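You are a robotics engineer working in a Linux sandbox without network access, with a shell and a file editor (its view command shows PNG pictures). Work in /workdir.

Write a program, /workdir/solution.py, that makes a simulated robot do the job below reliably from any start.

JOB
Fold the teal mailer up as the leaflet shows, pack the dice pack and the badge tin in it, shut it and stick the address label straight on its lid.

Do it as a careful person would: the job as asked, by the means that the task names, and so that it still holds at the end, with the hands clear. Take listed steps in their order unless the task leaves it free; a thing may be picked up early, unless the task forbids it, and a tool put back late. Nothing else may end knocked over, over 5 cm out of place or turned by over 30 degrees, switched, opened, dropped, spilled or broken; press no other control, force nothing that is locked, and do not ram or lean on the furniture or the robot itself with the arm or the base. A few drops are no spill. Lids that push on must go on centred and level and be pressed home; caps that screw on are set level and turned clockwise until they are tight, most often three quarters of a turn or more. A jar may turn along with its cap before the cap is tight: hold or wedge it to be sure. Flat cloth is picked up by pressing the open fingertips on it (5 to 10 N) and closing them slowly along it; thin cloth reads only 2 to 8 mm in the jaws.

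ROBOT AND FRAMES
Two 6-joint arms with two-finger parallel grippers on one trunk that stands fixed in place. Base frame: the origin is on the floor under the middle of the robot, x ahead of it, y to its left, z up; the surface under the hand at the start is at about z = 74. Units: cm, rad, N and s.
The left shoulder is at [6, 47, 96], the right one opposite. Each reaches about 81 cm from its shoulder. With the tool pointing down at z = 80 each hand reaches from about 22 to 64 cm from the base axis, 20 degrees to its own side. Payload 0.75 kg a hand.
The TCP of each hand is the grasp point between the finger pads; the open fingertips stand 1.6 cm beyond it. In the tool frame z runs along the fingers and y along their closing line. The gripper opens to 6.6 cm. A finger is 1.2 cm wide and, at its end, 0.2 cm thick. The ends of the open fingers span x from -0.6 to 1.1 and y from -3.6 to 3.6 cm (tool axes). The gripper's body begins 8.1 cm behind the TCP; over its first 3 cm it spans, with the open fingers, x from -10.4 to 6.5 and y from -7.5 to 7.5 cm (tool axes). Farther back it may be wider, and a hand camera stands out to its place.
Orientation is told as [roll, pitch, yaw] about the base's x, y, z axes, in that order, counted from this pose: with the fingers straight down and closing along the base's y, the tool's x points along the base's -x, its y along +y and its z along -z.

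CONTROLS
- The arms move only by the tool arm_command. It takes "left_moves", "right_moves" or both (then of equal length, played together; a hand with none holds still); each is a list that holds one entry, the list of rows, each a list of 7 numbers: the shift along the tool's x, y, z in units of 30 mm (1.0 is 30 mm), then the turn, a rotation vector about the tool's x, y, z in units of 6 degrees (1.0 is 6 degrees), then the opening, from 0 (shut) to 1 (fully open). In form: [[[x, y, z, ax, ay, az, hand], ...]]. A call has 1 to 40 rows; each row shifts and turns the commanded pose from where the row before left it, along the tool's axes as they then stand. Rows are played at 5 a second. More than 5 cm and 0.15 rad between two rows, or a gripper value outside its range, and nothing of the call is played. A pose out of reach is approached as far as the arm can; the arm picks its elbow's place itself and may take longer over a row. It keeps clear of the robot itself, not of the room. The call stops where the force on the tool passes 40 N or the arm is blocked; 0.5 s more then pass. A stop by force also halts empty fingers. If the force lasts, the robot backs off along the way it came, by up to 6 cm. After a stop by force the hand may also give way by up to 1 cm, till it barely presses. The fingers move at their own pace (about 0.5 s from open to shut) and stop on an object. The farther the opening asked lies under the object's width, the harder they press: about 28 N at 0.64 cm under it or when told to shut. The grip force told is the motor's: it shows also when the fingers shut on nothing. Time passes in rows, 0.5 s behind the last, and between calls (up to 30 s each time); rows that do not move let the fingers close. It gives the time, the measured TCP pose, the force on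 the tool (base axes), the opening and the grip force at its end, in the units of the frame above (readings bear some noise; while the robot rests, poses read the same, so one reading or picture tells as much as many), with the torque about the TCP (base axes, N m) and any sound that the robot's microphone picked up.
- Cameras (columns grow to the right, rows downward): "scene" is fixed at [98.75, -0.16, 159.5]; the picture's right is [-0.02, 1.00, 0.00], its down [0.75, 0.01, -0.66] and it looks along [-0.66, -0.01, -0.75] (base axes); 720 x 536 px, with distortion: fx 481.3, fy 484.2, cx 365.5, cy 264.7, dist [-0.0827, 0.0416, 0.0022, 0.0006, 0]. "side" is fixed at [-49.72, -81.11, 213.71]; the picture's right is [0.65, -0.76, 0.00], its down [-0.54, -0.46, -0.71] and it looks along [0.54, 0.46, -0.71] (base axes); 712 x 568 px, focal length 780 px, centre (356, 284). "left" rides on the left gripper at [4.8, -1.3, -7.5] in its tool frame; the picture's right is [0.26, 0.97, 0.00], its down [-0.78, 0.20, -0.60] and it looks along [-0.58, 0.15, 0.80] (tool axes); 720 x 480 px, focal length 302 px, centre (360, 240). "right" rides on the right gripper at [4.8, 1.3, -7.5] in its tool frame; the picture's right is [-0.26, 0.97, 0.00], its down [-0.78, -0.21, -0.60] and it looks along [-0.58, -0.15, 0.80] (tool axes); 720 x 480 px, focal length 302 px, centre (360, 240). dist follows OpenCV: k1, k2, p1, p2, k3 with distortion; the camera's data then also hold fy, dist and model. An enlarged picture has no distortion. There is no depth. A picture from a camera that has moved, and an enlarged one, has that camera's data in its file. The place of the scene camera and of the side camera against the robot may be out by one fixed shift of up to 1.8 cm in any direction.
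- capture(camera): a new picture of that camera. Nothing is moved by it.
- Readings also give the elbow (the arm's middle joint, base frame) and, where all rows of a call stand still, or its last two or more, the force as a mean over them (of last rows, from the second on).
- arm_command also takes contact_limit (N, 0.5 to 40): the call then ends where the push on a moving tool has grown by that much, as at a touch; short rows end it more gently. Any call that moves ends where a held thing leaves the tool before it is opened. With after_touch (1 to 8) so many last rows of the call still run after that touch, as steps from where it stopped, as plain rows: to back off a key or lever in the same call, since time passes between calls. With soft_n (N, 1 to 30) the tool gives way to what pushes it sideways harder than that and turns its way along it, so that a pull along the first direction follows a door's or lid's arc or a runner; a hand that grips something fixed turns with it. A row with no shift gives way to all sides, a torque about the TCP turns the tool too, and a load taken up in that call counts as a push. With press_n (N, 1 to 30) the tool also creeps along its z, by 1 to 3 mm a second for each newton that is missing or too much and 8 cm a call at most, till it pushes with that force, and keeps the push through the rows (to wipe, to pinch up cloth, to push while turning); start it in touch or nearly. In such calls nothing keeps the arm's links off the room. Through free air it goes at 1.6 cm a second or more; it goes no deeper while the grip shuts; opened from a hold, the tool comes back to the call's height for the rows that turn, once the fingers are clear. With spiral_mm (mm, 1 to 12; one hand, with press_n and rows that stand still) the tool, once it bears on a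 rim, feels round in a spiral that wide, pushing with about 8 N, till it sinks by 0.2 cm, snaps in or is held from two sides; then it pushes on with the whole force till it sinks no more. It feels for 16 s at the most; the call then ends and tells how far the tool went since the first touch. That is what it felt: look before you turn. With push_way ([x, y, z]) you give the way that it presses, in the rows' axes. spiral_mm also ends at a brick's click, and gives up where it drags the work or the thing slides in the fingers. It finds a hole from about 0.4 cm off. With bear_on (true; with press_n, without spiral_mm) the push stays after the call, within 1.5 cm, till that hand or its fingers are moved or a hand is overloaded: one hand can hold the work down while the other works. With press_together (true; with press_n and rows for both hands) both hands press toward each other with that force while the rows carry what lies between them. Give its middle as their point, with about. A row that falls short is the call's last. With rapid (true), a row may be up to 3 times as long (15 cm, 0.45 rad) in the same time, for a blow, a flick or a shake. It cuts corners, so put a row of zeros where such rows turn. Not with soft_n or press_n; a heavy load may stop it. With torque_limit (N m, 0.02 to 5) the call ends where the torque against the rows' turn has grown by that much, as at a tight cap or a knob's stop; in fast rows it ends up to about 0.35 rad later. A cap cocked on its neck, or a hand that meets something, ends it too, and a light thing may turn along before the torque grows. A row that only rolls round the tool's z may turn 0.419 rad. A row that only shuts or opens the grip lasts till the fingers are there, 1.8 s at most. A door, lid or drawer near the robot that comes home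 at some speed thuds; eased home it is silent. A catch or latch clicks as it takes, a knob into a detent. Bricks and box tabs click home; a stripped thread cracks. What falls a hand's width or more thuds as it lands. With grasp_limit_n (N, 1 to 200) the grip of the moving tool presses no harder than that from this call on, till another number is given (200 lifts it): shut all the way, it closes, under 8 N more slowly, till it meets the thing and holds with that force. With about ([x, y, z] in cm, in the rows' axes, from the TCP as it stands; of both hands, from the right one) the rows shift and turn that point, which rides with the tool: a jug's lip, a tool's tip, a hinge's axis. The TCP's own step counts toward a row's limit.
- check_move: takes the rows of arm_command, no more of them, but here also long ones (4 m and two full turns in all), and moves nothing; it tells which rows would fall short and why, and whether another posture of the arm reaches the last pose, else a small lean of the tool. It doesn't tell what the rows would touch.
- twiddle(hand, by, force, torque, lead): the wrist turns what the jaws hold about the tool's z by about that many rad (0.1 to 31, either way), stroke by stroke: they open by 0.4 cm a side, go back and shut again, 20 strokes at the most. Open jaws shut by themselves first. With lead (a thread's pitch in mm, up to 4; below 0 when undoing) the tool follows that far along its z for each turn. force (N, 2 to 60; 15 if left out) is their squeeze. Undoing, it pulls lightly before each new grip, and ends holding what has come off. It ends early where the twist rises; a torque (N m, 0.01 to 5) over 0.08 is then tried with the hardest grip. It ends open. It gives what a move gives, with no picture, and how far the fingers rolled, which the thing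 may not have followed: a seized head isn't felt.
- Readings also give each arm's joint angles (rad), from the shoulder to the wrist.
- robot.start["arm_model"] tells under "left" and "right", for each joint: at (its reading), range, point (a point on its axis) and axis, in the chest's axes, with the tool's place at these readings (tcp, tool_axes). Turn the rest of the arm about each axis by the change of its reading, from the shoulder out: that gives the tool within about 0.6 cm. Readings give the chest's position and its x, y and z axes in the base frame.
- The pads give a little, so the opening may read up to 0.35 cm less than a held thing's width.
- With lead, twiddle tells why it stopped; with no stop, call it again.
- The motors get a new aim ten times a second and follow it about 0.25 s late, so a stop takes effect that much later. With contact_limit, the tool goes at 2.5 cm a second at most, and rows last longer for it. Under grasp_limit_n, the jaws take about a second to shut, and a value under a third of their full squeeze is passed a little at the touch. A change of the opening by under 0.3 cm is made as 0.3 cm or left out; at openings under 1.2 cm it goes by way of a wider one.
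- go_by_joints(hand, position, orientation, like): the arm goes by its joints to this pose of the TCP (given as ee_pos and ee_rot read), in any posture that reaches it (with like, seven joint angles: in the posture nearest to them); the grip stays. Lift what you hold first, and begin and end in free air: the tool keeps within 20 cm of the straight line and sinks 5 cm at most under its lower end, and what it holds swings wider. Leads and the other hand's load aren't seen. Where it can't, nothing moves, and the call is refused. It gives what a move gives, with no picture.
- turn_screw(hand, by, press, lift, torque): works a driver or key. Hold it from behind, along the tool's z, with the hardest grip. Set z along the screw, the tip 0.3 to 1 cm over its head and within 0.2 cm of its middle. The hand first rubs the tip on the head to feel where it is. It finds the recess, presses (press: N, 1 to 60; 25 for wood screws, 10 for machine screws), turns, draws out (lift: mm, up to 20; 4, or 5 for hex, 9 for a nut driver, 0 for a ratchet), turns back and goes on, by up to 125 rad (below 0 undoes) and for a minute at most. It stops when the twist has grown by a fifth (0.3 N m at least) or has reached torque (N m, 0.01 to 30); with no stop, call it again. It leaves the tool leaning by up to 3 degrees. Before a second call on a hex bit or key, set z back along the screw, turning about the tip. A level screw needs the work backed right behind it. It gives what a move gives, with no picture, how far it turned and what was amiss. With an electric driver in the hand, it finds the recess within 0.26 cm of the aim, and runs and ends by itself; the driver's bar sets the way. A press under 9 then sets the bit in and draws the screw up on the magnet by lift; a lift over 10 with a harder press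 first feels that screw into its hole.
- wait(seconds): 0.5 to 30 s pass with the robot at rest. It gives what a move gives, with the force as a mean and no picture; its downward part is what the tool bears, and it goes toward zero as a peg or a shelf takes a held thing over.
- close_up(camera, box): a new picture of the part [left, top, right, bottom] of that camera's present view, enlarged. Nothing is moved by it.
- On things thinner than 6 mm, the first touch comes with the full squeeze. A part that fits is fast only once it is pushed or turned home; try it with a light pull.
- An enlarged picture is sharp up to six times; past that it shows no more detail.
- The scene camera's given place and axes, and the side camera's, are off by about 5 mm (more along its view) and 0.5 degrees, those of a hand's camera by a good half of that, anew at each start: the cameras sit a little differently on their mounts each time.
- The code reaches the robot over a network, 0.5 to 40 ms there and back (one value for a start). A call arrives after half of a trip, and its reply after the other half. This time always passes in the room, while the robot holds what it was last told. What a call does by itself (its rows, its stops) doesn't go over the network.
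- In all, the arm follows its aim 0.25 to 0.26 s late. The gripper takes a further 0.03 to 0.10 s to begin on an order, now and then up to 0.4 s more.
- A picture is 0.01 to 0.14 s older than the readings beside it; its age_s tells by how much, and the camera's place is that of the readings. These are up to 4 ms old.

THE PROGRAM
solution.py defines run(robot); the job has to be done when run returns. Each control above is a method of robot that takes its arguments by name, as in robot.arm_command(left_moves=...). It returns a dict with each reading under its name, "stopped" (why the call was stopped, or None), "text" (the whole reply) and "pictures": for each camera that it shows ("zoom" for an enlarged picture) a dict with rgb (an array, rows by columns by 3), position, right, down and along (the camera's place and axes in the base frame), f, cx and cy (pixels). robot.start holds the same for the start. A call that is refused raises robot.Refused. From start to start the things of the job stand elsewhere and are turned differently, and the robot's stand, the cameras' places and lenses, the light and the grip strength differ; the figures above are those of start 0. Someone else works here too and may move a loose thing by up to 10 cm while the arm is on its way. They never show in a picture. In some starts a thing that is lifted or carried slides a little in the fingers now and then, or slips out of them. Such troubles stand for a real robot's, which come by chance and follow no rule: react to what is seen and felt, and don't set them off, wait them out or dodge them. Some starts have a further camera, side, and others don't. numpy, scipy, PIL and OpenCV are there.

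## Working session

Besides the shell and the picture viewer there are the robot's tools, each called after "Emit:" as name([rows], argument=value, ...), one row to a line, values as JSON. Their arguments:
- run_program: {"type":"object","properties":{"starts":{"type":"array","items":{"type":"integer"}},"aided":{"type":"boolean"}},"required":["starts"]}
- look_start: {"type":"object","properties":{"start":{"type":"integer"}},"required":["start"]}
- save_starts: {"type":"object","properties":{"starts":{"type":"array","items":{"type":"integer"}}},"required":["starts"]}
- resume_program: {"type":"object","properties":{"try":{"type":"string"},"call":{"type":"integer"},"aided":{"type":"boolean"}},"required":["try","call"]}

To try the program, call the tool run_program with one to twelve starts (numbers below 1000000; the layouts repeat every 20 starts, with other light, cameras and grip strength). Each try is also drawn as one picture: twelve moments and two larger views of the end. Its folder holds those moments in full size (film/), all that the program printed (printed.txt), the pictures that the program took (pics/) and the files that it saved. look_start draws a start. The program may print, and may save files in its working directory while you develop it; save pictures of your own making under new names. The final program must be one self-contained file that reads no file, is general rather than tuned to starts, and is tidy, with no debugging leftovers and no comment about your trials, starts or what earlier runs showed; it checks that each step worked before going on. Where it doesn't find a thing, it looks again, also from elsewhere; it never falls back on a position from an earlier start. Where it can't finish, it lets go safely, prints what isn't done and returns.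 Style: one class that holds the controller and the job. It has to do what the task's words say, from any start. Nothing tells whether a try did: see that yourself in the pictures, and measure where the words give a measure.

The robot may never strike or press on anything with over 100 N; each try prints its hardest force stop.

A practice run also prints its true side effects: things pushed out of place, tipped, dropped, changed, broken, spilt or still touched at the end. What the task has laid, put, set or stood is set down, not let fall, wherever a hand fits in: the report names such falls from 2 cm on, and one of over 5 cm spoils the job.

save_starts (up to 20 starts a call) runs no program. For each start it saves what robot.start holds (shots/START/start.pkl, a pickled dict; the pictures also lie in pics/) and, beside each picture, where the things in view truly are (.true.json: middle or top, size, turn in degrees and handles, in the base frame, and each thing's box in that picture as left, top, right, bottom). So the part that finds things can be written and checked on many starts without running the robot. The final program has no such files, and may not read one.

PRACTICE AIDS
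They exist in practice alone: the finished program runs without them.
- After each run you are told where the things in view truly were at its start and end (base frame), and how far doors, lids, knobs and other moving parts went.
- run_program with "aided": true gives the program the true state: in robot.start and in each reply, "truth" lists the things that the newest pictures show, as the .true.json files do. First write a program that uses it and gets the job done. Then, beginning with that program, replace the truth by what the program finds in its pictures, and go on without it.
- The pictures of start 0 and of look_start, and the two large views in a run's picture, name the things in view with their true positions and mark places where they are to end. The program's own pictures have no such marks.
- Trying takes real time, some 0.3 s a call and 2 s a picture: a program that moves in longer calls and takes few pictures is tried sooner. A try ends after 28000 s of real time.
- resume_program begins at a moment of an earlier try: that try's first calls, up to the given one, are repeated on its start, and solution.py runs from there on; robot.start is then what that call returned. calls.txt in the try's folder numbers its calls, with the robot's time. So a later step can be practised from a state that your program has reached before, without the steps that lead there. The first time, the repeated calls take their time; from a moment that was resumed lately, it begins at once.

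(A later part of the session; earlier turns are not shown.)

```bash
cd /workdir && cat src/d_job.py
```

```text
    # Working the card

    def insist(self, step, done, scan=None, tries=4):
        """Repeats a step until it has worked, looking at the mailer after each go."""
        for _ in range(tries):
            if done():
                return
            try:
                step()
                self.survey(scan)
            except RuntimeError as trouble:
                print('Trying again:', trouble)
                self.withdraw()
                self.box = self.search_card([self.look(side) for side in HANDS])
                self.stand_by(*HANDS)
                self.survey(scan)
        if not done():
            raise RuntimeError('the card does not stay as it should')

    def lies_at(self, place, leeway):
        return np.linalg.norm((self.box - (*place, SQUARE)) * (.75, .75, 13)) < leeway

    def lay(self, place, step):
        """Brings the mailer square to a place, with more leeway after each go."""
        leeway = iter(np.linspace(1, 2.5, 6))
        self.insist(step, lambda: self.lies_at(place, next(leeway)), tries=5)

    def way_to(self, place, pace):
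        """Shifts and turns, in the mailer's frame, that take it square to a place."""
        shift, spin = self.in_box((*place, SQUARE))[0], SQUARE - self.box[2]
        count = int(max(2, np.linalg.norm(shift) / pace, abs(spin) / .06))
        return [(shift * u, turn(UP * spin * u)) for u in np.arange(1, count + 1) / count]

    def drag(self, place, x, y):
        """Slides the mailer under two fingertips; it ends away from the robot, which takes up the joints' play."""
        def slide(spot):
            path = [spot] + [shift + Q @ spot for shift, Q in way]
            ways = [unit(b - a + 1e-6) * [1, 1, 0] for a, b in zip(path, path[1:])]
            return [key(at, push=2 * ahead - 6.5 * UP) for at, ahead in zip(path[1:], ways)]

        way = self.way_to((place[0] - 3, place[1]), .8)
        way += [(way[-1][0] + way[-1][1] @ [0, run, 0], way[-1][1]) for run in (.75, 1.5, 2.25, 3)]
        self.swing({side: key((side * x, y, 8), self.squared() @ lean(side, 12, -7), 0) for side in HANDS})
        self.move({side: [key((side * x, y, 1.5)), key((side * x, y, .35), rows=2), key(push=-6.5 * UP)] for side in HANDS})
        spots = {side: vec(*self.tip(side)[:2], .35) for side in HANDS}
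        self.move({side: slide(spots[side]) for side in HANDS})
        self.box = vec(*place, SQUARE)
        for _ in range(4):
            lags = {side: (spots[side] - self.tip(side)) * [1, 1, 0] for side in HANDS}
            if max(map(np.linalg.norm, lags.values())) < .4:
                break
            self.move({side: [key(push=self.push[side] + 1.5 * lags[side], rows=2)] for side in HANDS})
        self.move({side: [key(push=-6.5 * UP, rows=2), key(push=0), key(spots[side] + UP * 1.2, rows=2),
                          key(spots[side] + [side * 2, -1, 8])] for side in HANDS})
        self.stand_by(*HANDS)

    def pin(self, x, y, R, force):
        """The right hand's fingertips hold flat card down on the table."""
        self.swing({RIGHT: key((x + 4, y - 2, 7.5), R, 0)})
        self.go(RIGHT, key((x, y, 3.3)), key((x, y, 1.3)), key((x, y, .32), rows=3), key(push=-force * UP))

    def unpin(self):
        at = self.goal(RIGHT)[0]
        self.go(RIGHT, key(push=-4 * UP, rows=2), key(push=0), key(at + UP, rows=2), key(at + UP * 3), key(at + [4, -2, 7]))

    def pry(self, side, hinge, y, length, top, force, rows):
        """Pushes a fingertip against a flat flap's cut edge and carries the edge up by friction."""
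        R, way = lean(side, 18), inward(side, 1, 0)
        edge = vec(side * (hinge + length), y, 0)
        self.swing({side: key(edge - way * 1.5 + UP * 7, R, .7, finger=lower(R))})
        for near in (edge + UP * .06, edge + UP * .16, edge + UP * .24):
            if (edge - self.tip(side)) @ way > .45:
                self.go(side, key(near - way + UP * .7, push=0), key(near - way * .6, push=-2 * UP, rows=2),
                        key(near - way * .1, push=way * force - 2 * UP, rows=2))
        self.go(side, key(edge - way * .1, push=way * force - 8 * UP, rows=3))
        arc = [key(edge + way * length - (length + .1) * (way * np.cos(a) - UP * np.sin(a)),
                   push=force * (way * np.cos(a) - UP * np.sin(a))) for a in np.radians(np.linspace(0, top, rows + 1)[1:])]
        height = length * np.sin(np.radians(top))
        self.go(side, key(push=way * force - UP, rows=2), *arc, key(), key(edge - way * .5 + UP * height, push=0),
                key(edge - way * 1.5 + UP * 5), pace=5)

    def scoop(self, edge, at, R):
        """The left hand slides a finger under a raised flap and pinches it."""
        way = unit(R[:, 2] * [1, 1, 0])
        under = vec(*edge, 0) + way * 1.5
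        self.swing({LEFT: key(under - way * 3.5 + UP * 6, R, .4, finger=lower(R))})
        self.go(LEFT, key(under - way * 3.3 + UP), key(under - way * 3 + UP * .45, rows=2), key(under + UP * .45, rows=5),
                key(under + UP), key(at - UP * .2, rows=3), key(at, jaw=0, rows=5), key(rows=3, finger=0))
        if self.width(LEFT) > .08:
            return True
        self.leave(LEFT, key(jaw=.4), key(at - R[:, 2] * 6))
        return False

    def raise_back(self):
        """Takes the lid by its left wing and pulls the back wall up and over by it, sparing the lid's crease."""
        def wing(back, fold=None):
            fold = np.interp(back, [0, 60], [40, 8]) if fold is None else fold
            return flap_grip({'back': back, 'lid': max(-7, -back / 3), 'left wing': fold}, 'left wing', -11.4, 18, -18)

        first = self.folds['back'] * (self.folds['back'] > 28)
        if not first:
            self.pin(4, 16, lean(RIGHT, 35), 18)
            self.pry(LEFT, 8.22, 17.6, 4.92, top=42, force=5.5, rows=4)
            pinched = self.scoop((-13.1, 18.5), *wing(0))
            self.unpin()
            if not pinched:
                return self.stand_by(RIGHT)
        self.pin(4, -3.6, tilt(RIGHT, 42, -10, -100), 16)
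        if first:
            at, R = wing(first, 5)[0], wing(first)[1]
            self.swing({LEFT: key(at - R[:, 2] * 9 + [0, -8, 0], R, .8)})
            self.go(LEFT, key(at - R[:, 2] * 6), key(at, rows=4), key(*wing(first), jaw=0, rows=5), key(rows=2))
        self.go(LEFT, *[key(*wing(back)) for back in np.arange(75, first, -5)[::-1]], key(rows=5), key(*wing(62), rows=2))
        self.unpin()
        self.pin(17.8, 0, lean(RIGHT, 22), 16)
        self.go(LEFT, *[key(*wing(back)) for back in range(67, 133, 5)])
        self.wait(5)
        self.go(LEFT, *[key(*wing(*folds)) for folds in ((125, 4), (117, 0), (109, -12), (100, -22), (92, -22), (85, -5))])
        at, R = wing(85, -5)
        self.leave(LEFT, key(jaw=.5, rows=4), key(at - R[:, 2] * 6), key(at - R[:, 2] * 8 + [0, -8, 0]))
        self.unpin()
        self.stand_by(RIGHT)
        self.folds['back'] = 68

    def squash(self, end, x, r):
        """Presses a wall slowly far past upright, so that its crease sets square."""
        way = on_wall(end, x, 151, r)[1]
        self.go(LEFT, key(on_wall(end, x, 151, r)[0], push=way * 7, rows=10))
        for force in np.minimum(7 + .7 * np.arange(1, 13), 13):
            _, y, z = self.tip(LEFT)
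            angle = np.degrees(np.arctan2(z - CARD / 2, end * y - 5.4)) + 2
            if angle > 157:
                break
            self.go(LEFT, key(on_wall(end, x, max(151, angle + 3), r)[0], push=way * force, rows=5))
        self.wait(1)

    def set_back(self):
        """Reaches behind the raised lid and presses the back wall over; the hand's camera passes wide of the tuck flap."""
        def wall(angle, r=5, force=0, rows=1, hand=(28, -8)):
            at, way = on_wall(1, -4, angle, r)
            return key(at, lean(LEFT, *hand), push=way * force, rows=rows)

        def behind(angle):
            at = on_wall(1, -6, angle, 14)[0] + [0, 6, 0]
            return [key((-21, -2, 17), lean(LEFT, 40), 0), key(at + [-14, 0, 2], lean(LEFT, 50)), key(at, lean(LEFT, 50, -6))]

        over = [key((-5, 8, 13), lean(LEFT, 50, -22)), wall(105, 11, hand=(48, -26)), wall(118, 8, hand=(40, -22))]
        self.pin(17.8, 0, lean(RIGHT, 22), 16)
        self.go(LEFT, *behind(self.folds['back']), *over, wall(128, 6, 1.5), wall(135, 5, 2.5, 3), wall(142, 5, 4, 3))
        self.squash(1, -4, 5)
        self.go(LEFT, wall(140), wall(128, 6), *over[::-1], *behind(80)[::-1])
        self.unpin()
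        self.stand_by(*HANDS)
        self.folds.update({'back': 94, 'left back ear': -38, 'right back ear': -38})

    def raise_front(self):
        """Takes the front wall by its left ear and bends it until its edge stays off the table."""
        def ear(front):
            folds = {'front': front, 'left front ear': np.interp(front, [0, 50], [40, 30])}
            return flap_grip(folds, 'left front ear', -12.3, -8.6, 6)

        self.pin(4, -3.6, tilt(RIGHT, 48, 10, -105), 16)
        self.pry(LEFT, 9, -8, 4.9, top=45, force=3, rows=5)
        if self.scoop((-13.9, -8.7), *ear(0)):
            self.go(LEFT, *[key(*ear(front)) for front in (*range(5, 46, 5), 40, 30)])
            at, R = ear(30)
            self.leave(LEFT, key(jaw=.4, rows=4), key(at - R[:, 2] * 5))
        self.unpin()
        self.stand_by(RIGHT)

    def set_front(self):
        """Ploughs the front wall up from below and presses it over."""
        def wall(angle, r=5.2, force=0, rows=1):
            at, way = on_wall(-1, 5, angle, r)
            return key(at, push=way * force, rows=rows)

        first = max(8, self.folds['front'] - 15)
        start = on_wall(-1, 5, 0, 7)[0]
        self.pin(12, -1.5, tilt(RIGHT, 42, -5, -100), 16)
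        self.swing({LEFT: key((-8, -13, 10), tilt(LEFT, 15, 60, 30), 0)})
        self.go(LEFT, key(start + UP * 7, tilt(LEFT, 34, 58, 30)), key(start + UP * .55), wall(first, 5.3),
                *[wall(a, force=np.interp(a, [15, 45], [.5, 2.2])) for a in range(15, 136, 8) if a > first], wall(142, 5.2, 4, 4))
        self.squash(-1, 5, 5.2)
        self.go(LEFT, *[wall(angle) for angle in range(143, 70, -12)], wall(60, 7), key((-8, -10, 10)))
        self.unpin()
        self.stand_by(*HANDS)
        self.folds.update({'front': 92, 'left front ear': -31, 'right front ear': -31})

    def pinch(self, side, at, R, jaw, force):
        """Comes down over a standing panel's edge, pinches it and bears down on it."""
        self.go(side, key(at - R[:, 2] * 5.5, R, jaw, finger=0), key(at, rows=4), key(jaw=0, rows=4), key(rows=2),
                key(push=-force * UP, rows=3))
        if not .08 < self.width(side) < 1.3:
            raise RuntimeError(f'the {HANDS[side]} hand missed the card')

    def unpinch(self, side, *keys):
        at, R = self.goal(side)
        self.leave(side, key(jaw=.5, rows=3), key(at - R[:, 2] * 6), *keys)

    def steady(self, side):
        """The other hand holds the mailer for work on one side: by the front wall, or by the finished left wall."""
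        if side == LEFT and not self.holds(RIGHT):
            self.swing({RIGHT: key((9, -5.4, 12), lean(RIGHT, 18, 0, 90), .55)})
            self.pinch(RIGHT, vec(6, -5.4, 3.6), lean(RIGHT, 18, 0, 90), .55, 10)
        if side == RIGHT and not self.holds(LEFT):
            self.swing({LEFT: key((-9, -5, 12), lean(LEFT, 0, 30), .45)})
            self.pinch(LEFT, vec(-9, -1, 3.8), lean(LEFT, 0, 30), .45, 10)

    def carry(self, side, place):
        """The hand that holds the mailer for work on one side slides it square to a place."""
        self.steady(side)
        at, R = self.goal(-side)
        self.go(-side, key(push=-UP), *[key(shift + Q @ at, Q @ R) for shift, Q in self.way_to(place, 1.2)],
                key(push=-10 * UP, rows=2))
        self.box = vec(*place, SQUARE)

    def bring(self, side, place):
        self.insist(lambda: self.carry(side, place), lambda: np.linalg.norm(self.box[:2] - place) < 1.6)

    def put_back(self):
        self.carry(RIGHT, FOR_REST)
        self.unpinch(LEFT)

    def fold_ear(self, side, end):
        """A fingertip takes one ear round, well past square; at the back the hand passes the lid's wing."""
        name = f"{HANDS[side]} {'front' if end < 0 else 'back'} ear"
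        folds = {**self.folds, 'front': 90} if side == LEFT else self.folds
        hand = ([48] * 4, (8, 0, -5, -5), [15] * 4) if end < 0 else ((50, 52, 52, 52), (-10, 15, 17, 22), (0, -18, -15, 15))

        def ear(angle, off=.5, force=0):
            height = np.interp(angle, [90, 152], [1.9, 1.5])
            at, Q = on_panel({**folds, name: angle}, name, side * 12.2, end * (5.25 + height), -off)
            return key(at, tilt(side, *[np.interp(angle, [-10, 40, 80, 140], row) for row in hand]), push=Q[:, 2] * force)

        start = ear(min(self.folds[name], 0))
        before = start['at'] + [0, end * 2.4, 0]
        self.swing({side: key((side * 19, before[1] * .6, 8), start['R'], 0)})
        self.go(side, key(before + [side * 3.5, 0, 4.5]), key(before + [side, 0, .5]), key(before), start,
                *[ear(angle, force=np.interp(angle, [0, 25], [0, .8])) for angle in np.linspace(0, 156, 14)])
        self.wait(3)
        self.go(side, *[ear(angle) for angle in np.linspace(156, 75, 5)[1:]], key(ear(75, 6)['at'] + UP * 3))
        self.folds[name] = 90

    def fold_ears(self, side):
        self.steady(side)
        for end, wall in ((-1, 'front'), (1, 'back')):
            if self.folds[f'{HANDS[side]} {wall} ear'] < 75:
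                self.fold_ear(side, end)
        self.stand_by(side)

    def take_side(self, side, last):
        """Runs the open fingers along a side wall's faces and raises it to an angle."""
        angle = self.folds[HANDS[side] + ' outer wall']
        if angle < 25:
            R = lean(side, 50)
            self.swing({side: key(beside(side, 24.5, 7), R, .9, finger=lower(R))})
            keys = [key(beside(side, 23.5, 1.5)), key(beside(side, 21, 1), rows=3),
                    key(beside(side, 19.5, 1.3), push=inward(side, .3, .3), rows=2),
                    key(beside(side, 17.3, 2.2), jaw=.7, push=inward(side, .6, .8), rows=3)]
        else:
            R = lean(side, min(50, 88 - angle))
            self.swing({side: key(on_side(side, angle, 15), R, .9)})
            keys = [key(on_side(side, angle, 7), rows=5), key(on_side(side, angle, 6.3), jaw=.4, finger=lower(lean(side, 50)))]
        for to, by, back, jaw in ((33, 50, 0, .4), (55, 32, 0, .3), (72, 15, 15, .3), (89, -3, 25, .3)):
            if angle < to <= last:
                push = inward(side, np.cos(np.radians(by)), np.sin(np.radians(by)))
                keys.append(key(on_side(side, to, 6.2), lean(side, by, back), jaw, 3, push))
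        self.go(side, *keys)

    def pry_side(self, side):
        self.steady(side)
        self.pry(side, 9.33, 0, 12.24, top=48, force=3, rows=9)
        self.stand_by(side)

    def raise_side(self, side):
        self.steady(side)
        if side == RIGHT and (self.folds['lid'] > 3 or self.folds['right outer wall'] > 25):
< truncated lines 278-460 >
... = place
                    return place
                spot, height = place, 13
        raise RuntimeError(f'the {name} is not to be seen')

    def room(self, side, poses):
        """How much room the joints, and the hand before the robot's own platform, have in (tip, tool axes) poses."""
        least = .6
        for at, wanted in poses:
            try:
                q = self.solve(side, at - wanted @ TIP, wanted)
            except RuntimeError:
                return -np.inf
            tcp, R = self.true_pose(side, q, self.cal[side])
            x, _, z = (tcp + HAND_CORNERS @ R.T).T
            gap = np.maximum(x - PLATFORM[0], z - PLATFORM[1]).min()
            askew = np.linalg.norm(turn_vector(R.T @ box_frame(self.box)[1] @ wanted))
            least = min(least, (q - Q_LOW).min() - askew, (Q_HIGH - q).min() - askew, q[4] - .1, gap / 4)
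        return least

    def grasp_for(self, name, place):
        """The left hand's axes for taking a thing: across its width, with the fingers clear of its neighbour."""
        at, Q = self.in_box(place)
        others = [self.in_box(spot)[0] for other, spot in self.places.items() if other not in (name, LABEL)]
        choices = []
        for angle in (90, 270) if name == DICE else range(0, 360, 20):
            about = (Q if name == DICE else np.eye(3)) @ rz(angle)
            crowded = sum(max(0, 5 - np.linalg.norm(at + about[:, 0] * x - other)) for other in others for x in (-3.6, 3.6))
            for aside, back in ((0, 14), (0, 24), (0, 4), (8, 14), (-8, 14)):
                R = about @ lean(LEFT, aside, back, 180)
                room = self.room(LEFT, [(at + shift, R) for shift in (UP * .75, UP * 5, UP * 5 - R[:, 2] * 7)])
                choices.append((room - crowded - .02 * abs(aside) - .01 * abs(back - 14) + .05 * about[0, 0], R))
        return at + UP * .75, max(choices, key=lambda choice: choice[0])[1]

    def pick(self, name):
        """Takes a thing off the table, after a last look from right above it."""
        place = self.seek(LEFT, name)
        for _ in range(4):
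            at, R = self.grasp_for(name, place)
            self.swing({LEFT: key(at - R[:, 2] * 7 + UP * 4, R, 1)})
            self.go(LEFT, key(at - R[:, 2] * 7))
            met, seen = self.find_thing(self.look(LEFT), name, 0)
            if met > .6 and np.linalg.norm(seen[:2] - place[:2]) < 1.2 and (name == TIN or abs(np.sin(seen[2] - place[2])) < .15):
                break
            self.go(LEFT, key(at + UP * 11))
            place = seen if met > .6 else self.seek(LEFT, name)
        else:
            raise RuntimeError(f'the {name} does not lie still')
        at = self.in_box(seen)[0] + UP * .75
        self.go(LEFT, key(at - R[:, 2] * 2.5), key(at, rows=4), key(rows=2), key(jaw=0, rows=4), key(rows=2))
        if self.width(LEFT) > 1.3:
            self.go(LEFT, key(at + UP * 4.5, rows=3))
        if self.width(LEFT) < 1.3:
            raise RuntimeError(f'the {name} was missed')

    def put(self, at, back_off):
        """Sets the held thing down and lets go."""
        self.go(LEFT, key(at + UP * 2), key(at, rows=4), key(rows=2))
        held = self.width(LEFT)
        self.go(LEFT, key(jaw=min(1, (held + 1.1) / SPAN), rows=3), key(rows=3), key(at + back_off))
        if held < 1.3:
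            raise RuntimeError('it slipped out of the fingers')

    def clutter(self, spot):
        """How far the colours around a spot differ, which is little where the table is bare."""
        view = self.look_over(LEFT, spot, 18)
        pixels = project(vec(*spot, TABLE) + DISC, view['eye'], view['axes'])[0]
        colours = cv2.GaussianBlur(view['image'], (0, 0), 1.5) + 10
        return np.ptp(np.percentile(sample(colours[..., 2] / colours.sum(2), pixels), (1, 99)))

    def make_room(self):
        """Moves a thing aside that lies where the left side wall is to be worked."""
        def in_the_way(name):
            return 27 < self.places[name][0] < 61 and self.places[name][1] < 31

        def move_aside(name):
            spot = min(SPARE_SPOTS, key=lambda spot: max(self.clutter(spot), .03))
            self.pick(name)
            at = self.in_box((*spot, 0))[0] + UP * .8
            turns = [rz(angle) @ self.goal(LEFT)[1] for angle in sorted(range(-180, 180, 30), key=abs)]
            R = max(turns, key=lambda R: min(.3, self.room(LEFT, [(at, R), (at + UP * 10, R)])))
            self.swing({LEFT: key(at + UP * 4.5, R)})
            self.put(at, UP * 10)
            self.places[name] = vec(*spot, 0)
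            self.seek(LEFT, name)
            self.stand_by(LEFT)

        for name in (DICE, TIN):
            self.seek(LEFT, name)
        self.stand_by(LEFT)
        for name in (DICE, TIN):
            self.insist(lambda: move_aside(name), lambda: not in_the_way(name))

    def is_packed(self, name):
        return name in self.places and (np.abs(self.in_box(self.places[name])[0][:2]) < (7, 4.2)).all()

    def look_inside(self, name):
        self.go(LEFT, key((0, -2, 11), jaw=1))
        met, place = self.find_thing(self.look(LEFT), name, CARD)
        if met > .4 and abs(self.in_box(place)[0][0]) < 7:
            self.places[name] = place
        self.go(LEFT, key((-18, -6, 14)))
        self.stand_by(LEFT)

    def pack(self, name, x):
        R = lean(LEFT, 0, 14, 180)
        try:
            self.pick(name)
        except RuntimeError:
            self.withdraw()
            self.swing({LEFT: key((-18, -6, 14), R, 1)})
            return self.look_inside(name)
        self.swing({LEFT: key((-26, -1, 5.3), R)})
        self.go(LEFT, key((-15, -2, 5.3)), key((-13, -2, 8.5)), key((x, -1.5, 8.5)), key((x, -.5, 6)))
        self.put(vec(x, -.5, 1.1), vec(0, -1.5, 8))
        self.look_inside(name)

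    def peel_label(self):
        """The right hand pinches the label's free corner and lifts it off the feeder; returns its bearing on the label."""
        place = self.seek(RIGHT, LABEL)
        middle, Q = self.in_box((*place[:2], SQUARE + (place[2] - SQUARE + np.pi / 2) % np.pi - np.pi / 2))
        corner = middle + Q @ LABEL_CORNER + UP * FEEDER_TOP

        def ease(choice):
            bearing, by = choice
            R, landing = Q @ rz(-bearing) @ lean(RIGHT, by), rz(-bearing) @ lean(RIGHT, 79)
            poses = [(corner + shift, R) for shift in (0, UP * 8, UP * 8 - R[:, 2] * 5)]
            poses += [(LABEL_SPOT + LABEL_CORNER + shift, landing) for shift in (UP, UP * 6, vec(12, -2, 10))]
            return min(self.room(RIGHT, poses), .3) - .004 * abs(bearing - 18) - .015 * (72 - by)

        bearing, by = max(((bearing, by) for bearing in range(-6, 25, 3) for by in (72, 66)), key=ease)
        R = Q @ rz(-bearing) @ lean(RIGHT, by)
        way = unit(R[:, 2] * [1, 1, 0])
        self.swing({RIGHT: key(corner - way * 5 + UP * 10, R, .4)})
        self.go(RIGHT, key(corner - way * 3), key(corner, rows=5), key(rows=3), key(jaw=0, rows=4), key(rows=4))
        self.go(RIGHT, *[key(corner + Q @ vec(0, y, z), rows=6) for y, z in ((0, 1), (0, 2.5), (.5, 5), (0, 8))])
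        return bearing

    def lay_label(self):
        """Lines the label up over the lid and lands it far corner first; the left hand holds it while the right slips out."""
        def landing(height, by):
            slack = 9.2 - np.sqrt(9.2 ** 2 - min(height, 3.3) ** 2)
            return key(corner + unit([-6.9, 6.1, 0]) * slack + UP * height, about @ lean(RIGHT, by), rows=6)

        corner, about = LABEL_SPOT + LABEL_CORNER, rz(-self.peel_label())
        self.swing({RIGHT: key(corner + [12, -2, 10], about @ lean(RIGHT, 76))})
        self.go(RIGHT, key(corner + UP * 6, about @ lean(RIGHT, 80)), key(rows=5))
        middle, Q = self.see_label(HELD_LABEL, 6)
        corner, about = LABEL_SPOT + Q.T @ (corner - middle), Q.T @ about
        self.go(RIGHT, *[landing(height, 80) for height in (6, 3.5, 2.5, 1.6)], landing(1, 78))
        spot = LABEL_SPOT + [-1.7, .5, 0]
        self.swing({LEFT: key(spot + [-3, 0, 7], lean(LEFT, 20, 0, -90), .55)})
        self.go(LEFT, key(spot + UP * 3), key(spot + UP, rows=2), key(spot, push=-7 * UP, rows=5), key(rows=3))
        self.go(RIGHT, key(jaw=.15, rows=3, finger=lower(about @ lean(RIGHT, 78))), key(rows=3))
        self.go(RIGHT, key(self.goal(RIGHT)[0] + about @ [3, 0, 0], rows=6), key(corner + [10, -3, 6]))
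        self.labelled = True
        self.stand_by(RIGHT)
        self.leave(LEFT, key(spot + [-1, 0, 5]))

    def see_label(self, name, height):
        """Middle and axes of the label at a height over the lid."""
        met, place = 0, None
        for x, y in ((-1, -1), (-3, -4), (-3, 2)):
            if met < .65:
                self.swing({LEFT: key(LABEL_SPOT + [x, y, height + 10], lean(LEFT, 6, 3), 1)})
                met, place = max((met, place), self.find_thing(self.look(LEFT), name, LID_TOP + height), key=lambda found: found[0])
        if met < .45:
            raise RuntimeError('the label is not to be seen over the lid')
        middle, Q = self.in_box(place)
        return middle + UP * LID_TOP, Q * [np.sign(Q[0, 0]), np.sign(Q[0, 0]), 1]

    def rub_label(self):
        """Presses the label on all over."""
        middle, Q = self.see_label(LABEL, 0)
        dabs = []
        for spread in (1.4, 3.8, 6.2):
            for y in (0, 1.4, 2.8, -1.4, -2.8):
                at = middle + Q[:, 1] * y
                dabs += [key(at + UP * .8, Q @ lean(LEFT, 0, 8), spread / SPAN, 2), key(at, push=-4 * UP, rows=3),
                         key(at + UP * .8, push=0, rows=2)]
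        self.go(LEFT, key(middle + UP * 3), *dabs)
        self.leave(LEFT, key(middle + UP * 6))

    # The job

    def find_mailer(self):
        self.park()
        self.box = self.search_card([self.look(side) for side in HANDS])
        self.insist(lambda: self.calibrate(FIRST_LOOKS), lambda: self.sightings)

    def square_up(self):
        self.lay(FOR_LID, lambda: self.drag(FOR_LID, 11.5, 2.5))
        self.insist(lambda: self.calibrate(SECOND_LOOKS), lambda: len(self.sightings) > 1)

    def fold_back(self):
        def next_step():
            if self.folds['back'] < 54:
                return self.raise_back()
            return self.set_back() if self.lies_at(FOR_BACK, 1.8) else self.drag(FOR_BACK, 16, -2.5)

        self.insist(next_step, lambda: self.folds['back'] > 87,
                    {'back': (0, 110), 'lid': (-4, 28), 'left back ear': (-60, 10), 'right back ear': (-60, 10)}, tries=12)

    def fold_front(self):
        self.lay(FOR_FRONT, lambda: self.drag(FOR_FRONT, 16, -2.5))
        self.insist(self.raise_front, lambda: self.folds['front'] > 10, {'front': (0, 40), 'left front ear': (0, 40)}, tries=6)
        self.insist(self.set_front, lambda: self.folds['front'] > 85,
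                    {'front': (0, 110), 'left front ear': (-60, 20), 'right front ear': (-60, 20)})

    def fold_ears_in(self, side):
        ears = {f'{HANDS[side]} {wall} ear': (-70, 110) for wall in ('front', 'back')}
        self.bring(side, FOR_SIDE[side])
        self.insist(lambda: self.fold_ears(side), lambda: all(self.folds[ear] > 75 for ear in ears), ears)

    def fold_side(self, side):
        outer, top, inner = (f'{HANDS[side]} {name}' for name in ('outer wall', 'wall top', 'inner wall'))
        self.insist(lambda: self.pry_side(side), lambda: self.folds[outer] > 7, {outer: (0, 40)}, tries=6)
        self.insist(lambda: self.raise_side(side), lambda: self.folds[outer] > 35, {outer: (0, 80)})
        if side == RIGHT:
            self.bring(side, FOR_REST)
        self.insist(lambda: self.crease_side(side), lambda: self.folds[top] + self.folds[inner] > 25,
                    {top: (0, 70), outer: (30, 70)})

    def lock_side(self, side):
        outer, top, inner = (f'{HANDS[side]} {name}' for name in ('outer wall', 'wall top', 'inner wall'))
        self.clicked = False
        self.insist(lambda: self.roll_side(side), lambda: self.clicked and self.folds[outer] > 82,
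                    {outer: (38, 94), top: (30, 94), inner: (2, 110)})
        self.locked |= {name for name in NAMES if name.startswith(HANDS[side]) and 'wing' not in name}
        self.folds.update(dict.fromkeys(self.locked, 90))
        self.unpinch(-side)

    def pack_things(self):
        for name, x in ((TIN, 3.3), (DICE, -3.3)):
            self.insist(lambda: self.pack(name, x), lambda: self.is_packed(name), tries=6)

    def fold_wings(self):
        self.outlook = HIGH_OUTLOOK
        for side in HANDS:
            name = HANDS[side] + ' wing'
            self.insist(lambda: self.fold_wing(side), lambda: self.folds[name] > 87, {name: (0, 110), 'lid': (-10, 18)})

    def shut(self):
        def next_step():
            if self.folds['lid'] > 22:
                return self.press_lid() if self.folds['lid'] > 66 else self.reopen()
            if not self.lies_at(FOR_REST, 2.2):
                return self.put_back()
            return self.crease_tuck() if self.folds['tuck'] < 25 else self.shut_lid()

        self.insist(next_step, lambda: self.folds['lid'] > 76 and self.mismatch < .2, {'lid': (-10, 94), 'tuck': (-20, 110)}, tries=10)

    def stick_label(self):
        self.insist(self.lay_label, lambda: self.labelled, tries=3)
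        self.rub_label()
        self.survey()
        middle, Q = self.see_label(LABEL, 0)
        if np.linalg.norm(middle - LABEL_SPOT) > 1.5 or abs(Q[1, 0]) > .1:
            raise RuntimeError('the label sits askew')

    def stages(self):
        return [('finding the mailer', self.find_mailer),
                ('making room', self.make_room),
                ('laying the mailer square', self.square_up),
                ('folding the back wall', self.fold_back),
                ('folding the front wall', self.fold_front),
                ('folding the left ears', lambda: self.fold_ears_in(LEFT)),
                ('raising the left wall', lambda: self.fold_side(LEFT)),
                ('locking the left wall', lambda: self.lock_side(LEFT)),
                ('folding the right ears', lambda: self.fold_ears_in(RIGHT)),
                ('raising the right wall', lambda: self.fold_side(RIGHT)),
                ('locking the right wall', lambda: self.lock_side(RIGHT)),
                ('packing', self.pack_things),
                ('folding the wings', self.fold_wings),
                ('shutting the lid', self.shut),
                ('sticking the label on', self.stick_label)]

    def run(self):
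        stages = self.stages()
        for i, (_, stage) in enumerate(stages):
            try:
                stage()
            except RuntimeError as trouble:
                print(f"Not done: {', '.join(name for name, _ in stages[i:])} ({trouble}).")
                break
        else:
            print('The mailer is folded, packed, shut and labelled.')
        try:
            self.withdraw()
        except RuntimeError as trouble:
            print(f'The hands are not parked ({trouble}).')


def run(robot):
    MailerPacker(robot).run()
```

```bash
cd /workdir && sed -n 276,462p src/d_job.py
```

```text
        self.steady(side)
        if side == RIGHT and (self.folds['lid'] > 3 or self.folds['right outer wall'] > 25):
            self.straighten_lid()
        self.take_side(side, 89)
        self.wait(2)
        self.leave(side, key(on_side(side, 72, 6.5), lean(side, 15, 15)), key(on_side(side, 55, 7.5), lean(side, 32), .6),
                   key(on_side(side, 48, 15)))
        self.folds[HANDS[side] + ' outer wall'] = 50

    def crease_side(self, side):
        """Clamps the inner wall right above the wall's top strip and bends the strip's outer crease."""
        self.steady(side)
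        self.take_side(side, 72)
        self.go(side, key(on_side(side, 78, 6.15), lean(side, 5, 22), .3, 3, 0),
                key(on_side(side, 80, 6.15), jaw=0, rows=4, finger=0), key(rows=3),
                *[key(on_side(side, angle, 6.15), lean(side, by, 23), rows=4) for angle, by in ((68, -10), (58, -25), (50, -40))])
        self.wait(2)
        self.leave(side, key(R=lean(side, -12, 23)), key(jaw=.4, rows=3), key((side * 12.3, -3, 13), lean(side, 0, 22)))
        self.folds.update({HANDS[side] + ' outer wall': 50, HANDS[side] + ' wall top': 42})

    def roll_side(self, side):
        """One finger curls the inner wall down inside; a low squeeze and a push send its tabs into the slots."""
        bent = self.folds[HANDS[side] + ' wall top'] + self.folds[HANDS[side] + ' inner wall']
        curl = CURL_AGAIN if bent > 70 else CURL
        keys = [key(beside(side, x, z), lean(side, by, back), jaw, 3, inward(side, *push)) for x, z, by, back, jaw, *push in curl]
        self.steady(side)
        self.swing({side: key(keys[0]['at'] + UP * 4, keys[0]['R'], 1, finger=-lower(keys[0]['R']))})
        self.go(side, *keys, key(rows=2))
        for z in (1.3, 1, .9):
            if self.width(side) > 1.2:
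                self.go(side, key(beside(side, 8.6, z), lean(side, 0, 26), .4, 3, 0, finger=0), key(rows=2),
                        key(beside(side, 9, z), jaw=0, rows=5), key(rows=5))
        closed = .5 < self.width(side) < 1.2
        if closed:
            self.go(side, key(beside(side, 9, 1.2), push=-8 * UP, rows=6), key(beside(side, 9, 1), push=-14 * UP, rows=6))
            for _ in range(7):
                if not self.clicked:
                    self.go(side, key(push=self.push[side] - 2 * UP * (self.strain(side) < 29), rows=2), key(rows=6))
        self.go(side, key(self.tip(side), push=0, rows=3), key(jaw=.4, rows=3), key((side * 9, -4, 8.5)))
        if closed:
            self.go(side, key(beside(side, 8.8, 8.5), lean(side, 0, 22, 72), 0), key(beside(side, 8.8, 6.9), rows=3),
                    key(beside(side, 8.8, 6.35), rows=3), key(beside(side, 8.8, 6.2), push=-19 * UP, rows=12))
            self.wait(5)
            self.folds.update({f'{HANDS[side]} {name}': 90 for name in ('outer wall', 'wall top', 'inner wall')})
        self.leave(side, key((side * 9, -3, 10)))

    def pinch_tuck(self, side):
        """One hand takes the raised lid by its tuck flap."""
        at, R = tuck_grip(side, self.folds['lid'], self.folds['tuck'])
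        before = at - R[:, 2] * 6
        self.swing({side: key(before + [side * 16, -7, 0], R, .8)})
        self.go(side, key(before + [side * 8, -2.4, .5]))
        self.pinch(side, at, R, .8, 6)

    def straighten_lid(self):
        """Pushes a lid back that leans forward, where its wing would be in the way of the rising side wall."""
        at = on_panel({'back': 90, 'lid': -8}, 'tuck', 6, 23.3, .8)[0]
        self.swing({RIGHT: key(at + [6, -8, 0], tilt(RIGHT, 55, 18, 15), 0)})
        self.go(RIGHT, key(at + [0, -6, 0]), key(at, push=vec(0, 1.5, 0), rows=12), key(rows=8))
        self.leave(RIGHT, key(at + [0, -4, 0], rows=4), key(at + [6, -8, 0]))
        self.folds['lid'] = 0

    def reopen(self):
        """Takes a tuck flap that has missed its way in by its side edge and raises the lid again."""
        def tuck(lid):
            return flap_grip({**self.folds, 'lid': lid}, 'tuck', -6, 24.3, 0)

        at, R = tuck(self.folds['lid'])
        self.press_strip()
        self.swing({LEFT: key(at - R[:, 2] * 10, R, .5)})
        self.go(LEFT, key(at - R[:, 2] * 4), key(at, rows=4), key(jaw=0, rows=4), key(rows=2),
                *[key(*tuck(lid), rows=2) for lid in np.linspace(self.folds['lid'], -8, 10)])
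        self.wait(3)
        at, R = tuck(0)
        self.leave(LEFT, key(at, R), key(jaw=.6, rows=3), key(at - R[:, 2] * 8))
        self.release_strip()
        self.stand_by(RIGHT)
        self.folds['lid'] = 12

    def fold_wing(self, side):
        name = HANDS[side] + ' wing'

        def wing(angle, off=.5, r=3.5, force=0):
            at, Q = on_panel({'back': 89, name: angle}, name, side * (8.22 + r), 16.6, -off)
            return key(at, tilt(side, 55, np.interp(angle, [60, 160], [10, 30]), 15), push=Q[:, 2] * force)

        self.pinch_tuck(-side)
        self.swing({side: key((side * 19, 3, 13), tilt(side, 55, 10, 15), 0)})
        self.go(side, wing(-20, 2, 7), wing(-10, 1.3),
                *[wing(angle, force=np.interp(angle, [0, 20], [0, 1.6])) for angle in np.linspace(0, 168, 18)])
        self.wait(4)
        self.leave(side, *[wing(angle) for angle in np.linspace(168, 80, 5)[1:]], key(wing(80, 7)['at'] + UP * 2))
        self.unpinch(-side, key((-side * 17, -2, 23)))
        self.folds[name] = 99

    def press_strip(self):
        """The right hand holds the mailer down, clear of the wing, with a finger laid across its wall: a tip would dig in."""
        R = tilt(RIGHT, 72, 12)
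        self.swing({RIGHT: key((15, -5.2, 12), R, 0)})
        self.go(RIGHT, key((8.4, -4.5, 8), finger=lower(R)), key((7.95, -4.5, 7), rows=2), key((7.95, -4.5, 6.35), rows=3),
                key(push=-6 * UP, rows=4))

    def release_strip(self):
        self.go(RIGHT, key(push=0, rows=2), key((8.6, -4.7, 7), rows=3), key((13, -5.5, 9)))

    def crease_tuck(self):
        """Bends the tuck flap square; it springs half way back."""
        self.press_strip()
        self.pinch_tuck(LEFT)
        self.go(LEFT, *[key(*tuck_grip(LEFT, *folds))
                        for folds in np.linspace((self.folds['lid'], self.folds['tuck']), (-8, 88), 12)])
        self.wait(3)
        self.go(LEFT, key(*tuck_grip(LEFT, -6, 70), push=0), key(*tuck_grip(LEFT, -4, 50)))
        self.unpinch(LEFT, key((-16, -4, 22)))
        self.release_strip()
        self.stand_by(RIGHT)
        self.folds.update({'lid': 1, 'tuck': 45})

    def shut_lid(self):
        """Two fingertips astride the tuck's crease curl it in, lead it behind the front wall and press the lid home."""
        def faces(lid, tuck, r):
            folds = {'back': 89, 'lid': lid + 1, 'tuck': tuck}
            return on_panel(folds, 'lid', -2.5, 21.73 - r, 0)[0], on_panel(folds, 'tuck', -2.5, 21.73 + r, 0)[0]

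        def hand(back):
            return lean(LEFT, 6, back, -90)

        def astride(lid, tuck, r):
            on_lid, on_tuck = faces(lid, tuck, r)
            span = on_lid - on_tuck
            R = hand(np.degrees(np.arctan2(span[2], span[1])))
            return key((on_lid + on_tuck) / 2, R, np.linalg.norm(span) / SPAN, 3, 3 * R[:, 2], finger=0)

        def shove(lid, back, force):
            return key(faces(lid, 90, 2.6)[0], hand(back), None, 6, -force * UP, -near)

        near = -np.sign(hand(0)[1, 1])
        first = self.folds['lid'] + self.folds['back'] - 90
        lids, tucks = np.linspace(first + 1, first + 9, 4), np.linspace(self.folds['tuck'], 112, 4)
        above = faces(first, tucks[0], 3)[1] + [0, .3, 4]
        self.press_strip()
        self.swing({LEFT: key(above + [-12, -7, 1], hand(45), 1)})
        self.go(LEFT, key(above + [0, -5, 1]), key(above, hand(first + 4), finger=near), key(rows=2),
                *[key(faces(lid, tuck, 3)[1], hand(first - less), jaw, 4, -force * UP) for lid, tuck, less, jaw, force in
                  zip(lids, tucks, (0, 3, 8, 12), (1, 1, .95, .75), (0, 2, 3, 3))], key(rows=2))
        self.go(LEFT, *[astride(lid, 128, 3.2) for lid in np.linspace(lids[-1] + 5, 62, 9)], astride(67, 122, 2.9), key(rows=2))
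        self.go(LEFT, shove(73, 25, 1), shove(77, 16, 1))
        self.release_strip()
        self.go(LEFT, shove(85, 0, 2), shove(90, -8, 3), shove(92, -10, 6))
        self.wait(6)
        self.stand_by(RIGHT)
        self.leave(LEFT, key(faces(88, 90, 2.6)[0]), key((-4, -4, 14)))
        self.folds.update({'lid': 90, 'tuck': 90})

    def press_lid(self):
        """Presses a lid home whose tuck flap is in already."""
        self.swing({LEFT: key((-6, -3, 15), lean(LEFT, 12), .8)})
        self.go(LEFT, key((0, -2.5, 10)), key((0, -2.5, 6), push=-7 * UP, rows=14))
        self.wait(4)
        self.leave(LEFT, key((0, -2.5, 7), rows=2), key((-4, -4, 14)))
        self.folds.update({'lid': 90, 'tuck': 90})

    # The loose things

    def look_over(self, side, spot, height, floor=0):
        """A view of a spot on the table from above."""
        heading = np.arctan2(spot[1] - SHOULDERS[side][1], spot[0] - SHOULDERS[side][0])
        at, Q = self.in_box((*spot[:2], heading))
        self.swing({side: key(at + Q @ vec(-height * .4, 0, floor + height), Q @ ry(-10) @ DOWN, 1)})
        return self.look(side)

    def seek(self, side, name):
        """Looks for a thing where it was last seen, then from one spot after another, and closes in on it."""
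        floor = FEEDER_TOP if name == LABEL else 0
        spots = [(self.places[name], 13)] if name in self.places else []
        for spot, height in spots + [(spot, 22) for spot in SEARCH[side]]:
            for _ in range(3):
                try:
                    met, place = self.find_thing(self.look_over(side, spot, height, floor), name, floor)
                except RuntimeError:
                    break
                if met < .35:
                    break
                if met > .65 and height < 20 and np.linalg.norm(place[:2] - spot[:2]) < 4:
                    self.places[name] = place
                    return place
                spot, height = place, 13
```

```bash
cd /workdir && cat src/b_motion.py; dev/mk 3 3 098_start63 s90
```

```text
class MailerPacker:
    """The controller of both arms and the job."""

    def __init__(self, robot):
        self.robot, self.reading = robot, robot.start
        self.box = vec(30, 0, SQUARE)
        self.folds = dict.fromkeys(NAMES[1:], 0.)
        self.places, self.balance, self.sightings, self.locked = {}, {}, [], set()
        self.clicked = self.labelled = False
        self.outlook, self.mismatch = LOW_OUTLOOK, 0
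        self.cal = {side: CAL_MEAN.copy() for side in HANDS}
        self.sense = {side: np.zeros(6) for side in HANDS}
        self.finger = dict.fromkeys(HANDS, 0)
        self.sent, self.aim, self.push, self.jaw = {}, {}, {}, {}
        for side in HANDS:
            self.take_over(side)

    # Moving

    def call(self, name, **arguments):
        try:
            reply = getattr(self.robot, name)(**arguments)
        except self.robot.Refused as refusal:
            raise RuntimeError(f'{name} was refused: {refusal}') from None
        if 'left_ee_pos' in reply:
            self.reading = reply
        self.clicked |= 'click' in reply['text']
        return reply

    def wait(self, seconds):
        self.call('wait', seconds=seconds)

    def width(self, side):
        return self.reading[HANDS[side] + '_width']

    def strain(self, side):
        return np.linalg.norm(self.reading[HANDS[side] + '_ft_force'])

    def joints(self, side):
        return np.delete(self.reading[HANDS[side] + '_joint angles'], 2)

    def take_over(self, side):
        """Carries on from where the arm now is."""
        R = Rotation.from_euler('xyz', self.reading[HANDS[side] + '_ee_rot']).as_matrix() @ DOWN
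        self.sent[side] = vec(*self.reading[HANDS[side] + '_ee_pos']), R
        self.aim[side], self.push[side] = self.joints(side), np.zeros(3)
        self.jaw[side] = float(np.clip(self.width(side) / SPAN, 0, 1))

    def true_pose(self, side, q, cal):
        tcp, R = arm_chain(side, q + cal[:6])[:2]
        return tcp + cal[6:9], R

    def tool(self, side, q):
        """TCP and tool axes in the mailer's frame."""
        tcp, R = self.true_pose(side, q, self.cal[side])
        origin, B = box_frame(self.box)
        return B.T @ (tcp - origin), B.T @ R

    def tip(self, side):
        """Where the leading fingertip has got to."""
        tcp, R = self.tool(side, self.joints(side))
        return tcp + R @ fingertip(self.width(side) / SPAN, self.finger[side])

    def goal(self, side):
        """Where the leading fingertip was sent, and the tool's axes there."""
        tcp, R = self.tool(side, self.aim[side])
        return tcp + R @ fingertip(self.jaw[side], self.finger[side]), R

    def solve(self, side, tcp, R, near=None):
        """Joint angles for a pose in the mailer's frame; at the end of a joint's range the tool turns a little."""
        origin, B = box_frame(self.box)
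        tip, R = origin + B @ (tcp + R @ TIP) - self.cal[side][6:9], B @ R
        offsets = self.cal[side][:6]
        q = arm_joints(side, tip - R @ TIP, R)
        if near is not None:
            q -= 2 * np.pi * np.round((q - offsets - near) / (2 * np.pi))

        def residuals(q):
            at, Q = arm_chain(side, q)[:2]
            return np.r_[(at + Q @ TIP - tip) * 2, turn_vector(R.T @ Q)]

        low, high = Q_LOW + offsets, Q_HIGH + offsets
        if (q < low).any() or (q > high).any():
            q = least_squares(residuals, np.clip(q, low + .01, high - .01), bounds=(low, high), max_nfev=30).x
            if np.linalg.norm(residuals(q)) > .3:
                raise RuntimeError(f'the {HANDS[side]} hand cannot reach {np.round(tcp, 1)}')
        return q - offsets

    def trace(self, side, keys, pace):
        """Straight steps through the waypoints: joints, opening, push and the finger that pushes."""
        tcp, R = self.tool(side, self.aim[side])
        q, jaw, push, finger, steps = self.aim[side], self.jaw[side], self.push[side], self.finger[side], []
        for waypoint in keys:
            finger = waypoint.get('finger', finger)
            at = tcp + R @ fingertip(jaw, finger)
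            shift = waypoint.get('at', at) - at
            spin = turn_vector(R.T @ waypoint.get('R', R))
            opens, grows = waypoint.get('jaw', jaw) - jaw, waypoint.get('push', push) - push
            count = int(np.ceil(max(np.linalg.norm(shift) / pace, np.linalg.norm(spin) / .1,
                                    np.linalg.norm(grows * [1, 1, .4]) / 2.5, waypoint['rows'])))
            for _ in range(count):
                at, R, jaw, push = at + shift / count, R @ turn(spin / count), jaw + opens / count, push + grows / count
                tcp = at - R @ fingertip(jaw, finger)
                q = self.solve(side, tcp, R, q)
                steps.append((q, jaw, push.round(6), finger))
        return steps

    def lead(self, side, steps):
        """The poses to command, so that sag, friction and the push leave the soft joints on their steps."""
        poses = []
        for q, jaw, push, finger in steps:
            self.sense[side] = np.clip(self.sense[side] + (q - self.aim[side]) / .002, -1, 1)
            self.aim[side], self.jaw[side], self.push[side], self.finger[side] = q, jaw, push, finger
            tcp, R, axes, places = arm_chain(side, q + self.cal[side][:6])
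            load = np.cross(axes, tcp + R @ fingertip(jaw, finger) - places) @ box_frame(self.box)[1] @ push / 100
            weight = gravity_torque(side, q)
            friction = (FRICTION + LOAD_FRICTION * np.abs(weight)) * self.sense[side]
            poses.append((*arm_chain(side, q - SAG * weight + friction + load / STIFFNESS)[:2], jaw))
        return poses

    def jump(self, side, tcp, R, like):
        """Commands a pose outright, so that the commanded pose is known again."""
        self.call('go_by_joints', hand=HANDS[side], position=tcp.tolist(), like=np.insert(like, 2, 0).tolist(),
                  orientation=Rotation.from_matrix(R @ DOWN).as_euler('xyz').tolist())
        self.sent[side] = tcp, R

    def send(self, poses):
        """Commands equally many poses of one hand or both; returns those that a harmless stop left over."""
        rows, aims = {side: [] for side in poses}, []
        for i, ends in enumerate(zip(*poses.values())):
            legs = {side: (*self.sent[side], *end) for side, end in zip(poses, ends)}
            count = int(np.ceil(max(max(np.linalg.norm(to - at) / 4.8, np.linalg.norm(turn_vector(R.T @ Q)) / .14, 1)
                                    for at, R, to, Q, _ in legs.values())))
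            aims += [i] * count
            for side, (at, R, to, Q, jaw) in legs.items():
                spin = turn_vector(R.T @ Q) / count
                rows[side] += [np.r_[(to - at) @ R @ turn(spin * j) / count / 3, np.degrees(spin) / 6,
                                     np.clip(jaw, 0, 1)].tolist() for j in range(count)]
                self.sent[side] = to, Q
        for first in range(0, len(aims), 40):
            reply = self.call('arm_command', **{HANDS[side] + '_moves': [rows[side][first:first + 40]] for side in rows})
            let_go = re.search(r'row (\d+) \((\w+) hand\): the held thing left', reply['stopped'] or '')
            if let_go and self.jaw[RIGHT if let_go[2] == 'right' else LEFT] > .1:
                i = aims[min(first + int(let_go[1]), len(aims) - 1)]
                rest = {side: poses[side][i:] if side in poses else [(*self.sent[side], self.jaw[side])] * (aims[-1] + 1 - i)
                        for side in HANDS}
                for side in HANDS:
                    self.jump(side, *rest[side][0][:2], self.joints(side))
                return rest
            if reply['stopped'] or 'out of reach' in reply['text']:
                raise RuntimeError(f"the arm stopped: {reply['stopped'] or 'out of reach'}")

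    def play(self, steps):
        """Plays the steps of one hand or both; raises where the arms did not follow."""
        count = max(map(len, steps.values()))
        poses = {side: self.lead(side, path + path[-1:] * (count - len(path))) for side, path in steps.items()}
        for _ in range(count + 2):
            poses = poses and self.send(poses)
        if any(np.abs(self.joints(side) - self.aim[side]).max() > .8 for side in steps):
            raise RuntimeError('an arm took another posture')

    def move(self, keys, pace=2.5):
        self.play({side: self.trace(side, waypoints, pace) for side, waypoints in keys.items()})

    def go(self, side, *keys, pace=2.5):
        self.move({side: keys}, pace)

    def swing(self, goals):
        """Takes the hands through free air, joint by joint, to one waypoint each."""
        steps = {}
        for side, goal in goals.items():
            jaw, finger = goal.get('jaw', self.jaw[side]), goal.get('finger', 0)
            q = self.solve(side, goal['at'] - goal['R'] @ fingertip(jaw, finger), goal['R'])
            count = int(np.abs(q - self.aim[side]).max() / .07) + 1
            steps[side] = [(q, jaw, np.zeros(3), finger) for q in np.linspace(self.aim[side], q, count + 1)[1:]]
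        self.play(steps)

    def squared(self):
        """Turns directions meant for a mailer that lies square to the robot into the mailer's frame."""
        return turn([0, 0, SQUARE - self.box[2]])

    def in_box(self, place):
        """Middle and axes, in the mailer's frame, of a place (x, y, turn) on the table."""
        origin, B = box_frame(self.box)
        at, R = box_frame(place)
        return B.T @ (at - origin), B.T @ R

    def holds(self, side):
        return self.push[side].any()

    def stand_by(self, *sides):
        """Brings the hands to the place from which they look at the mailer."""
        Q = self.squared()
        (x, y, z), by = self.outlook
        self.swing({side: key(Q @ vec(side * x, y, z), Q @ lean(side, by, 3), 1) for side in sides})

    def leave(self, side, *keys):
        """Takes a hand's push off and leads it away through the waypoints."""
        self.go(side, key(push=0, rows=2), *keys)
        self.stand_by(side)

    def park(self):
        for side in HANDS:
            tcp = vec(32, -26 * side, 101)
            self.jump(side, tcp, DOWN, arm_joints(side, tcp, DOWN))
            self.take_over(side)
            self.sent[side] = tcp, DOWN

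    def withdraw(self):
        """Takes every push off, opens both hands, draws them back along their fingers and parks them."""
        for side in HANDS:
            self.take_over(side)
            with suppress(RuntimeError):
                self.jump(side, self.sent[side][0] + UP * .7, self.sent[side][1], self.joints(side))
        for side, hand in HANDS.items():
            at, R = self.sent[side]
            jaw = min(1, self.jaw[side] + .2)
            clear = np.clip(TABLE + 26 - (at - R[:, 2] * 6)[2], 0, 12)
            rows = [[0, 0, 0, 0, 0, 0, jaw]] * 4 + [[0, 0, -.4, 0, 0, 0, jaw]] * 5
            rows += [[*map(float, R[2] * clear / 15), 0, 0, 0, jaw]] * 5
            self.call('arm_command', **{hand + '_moves': [rows]})
        self.park()

098_start63 call 90
```

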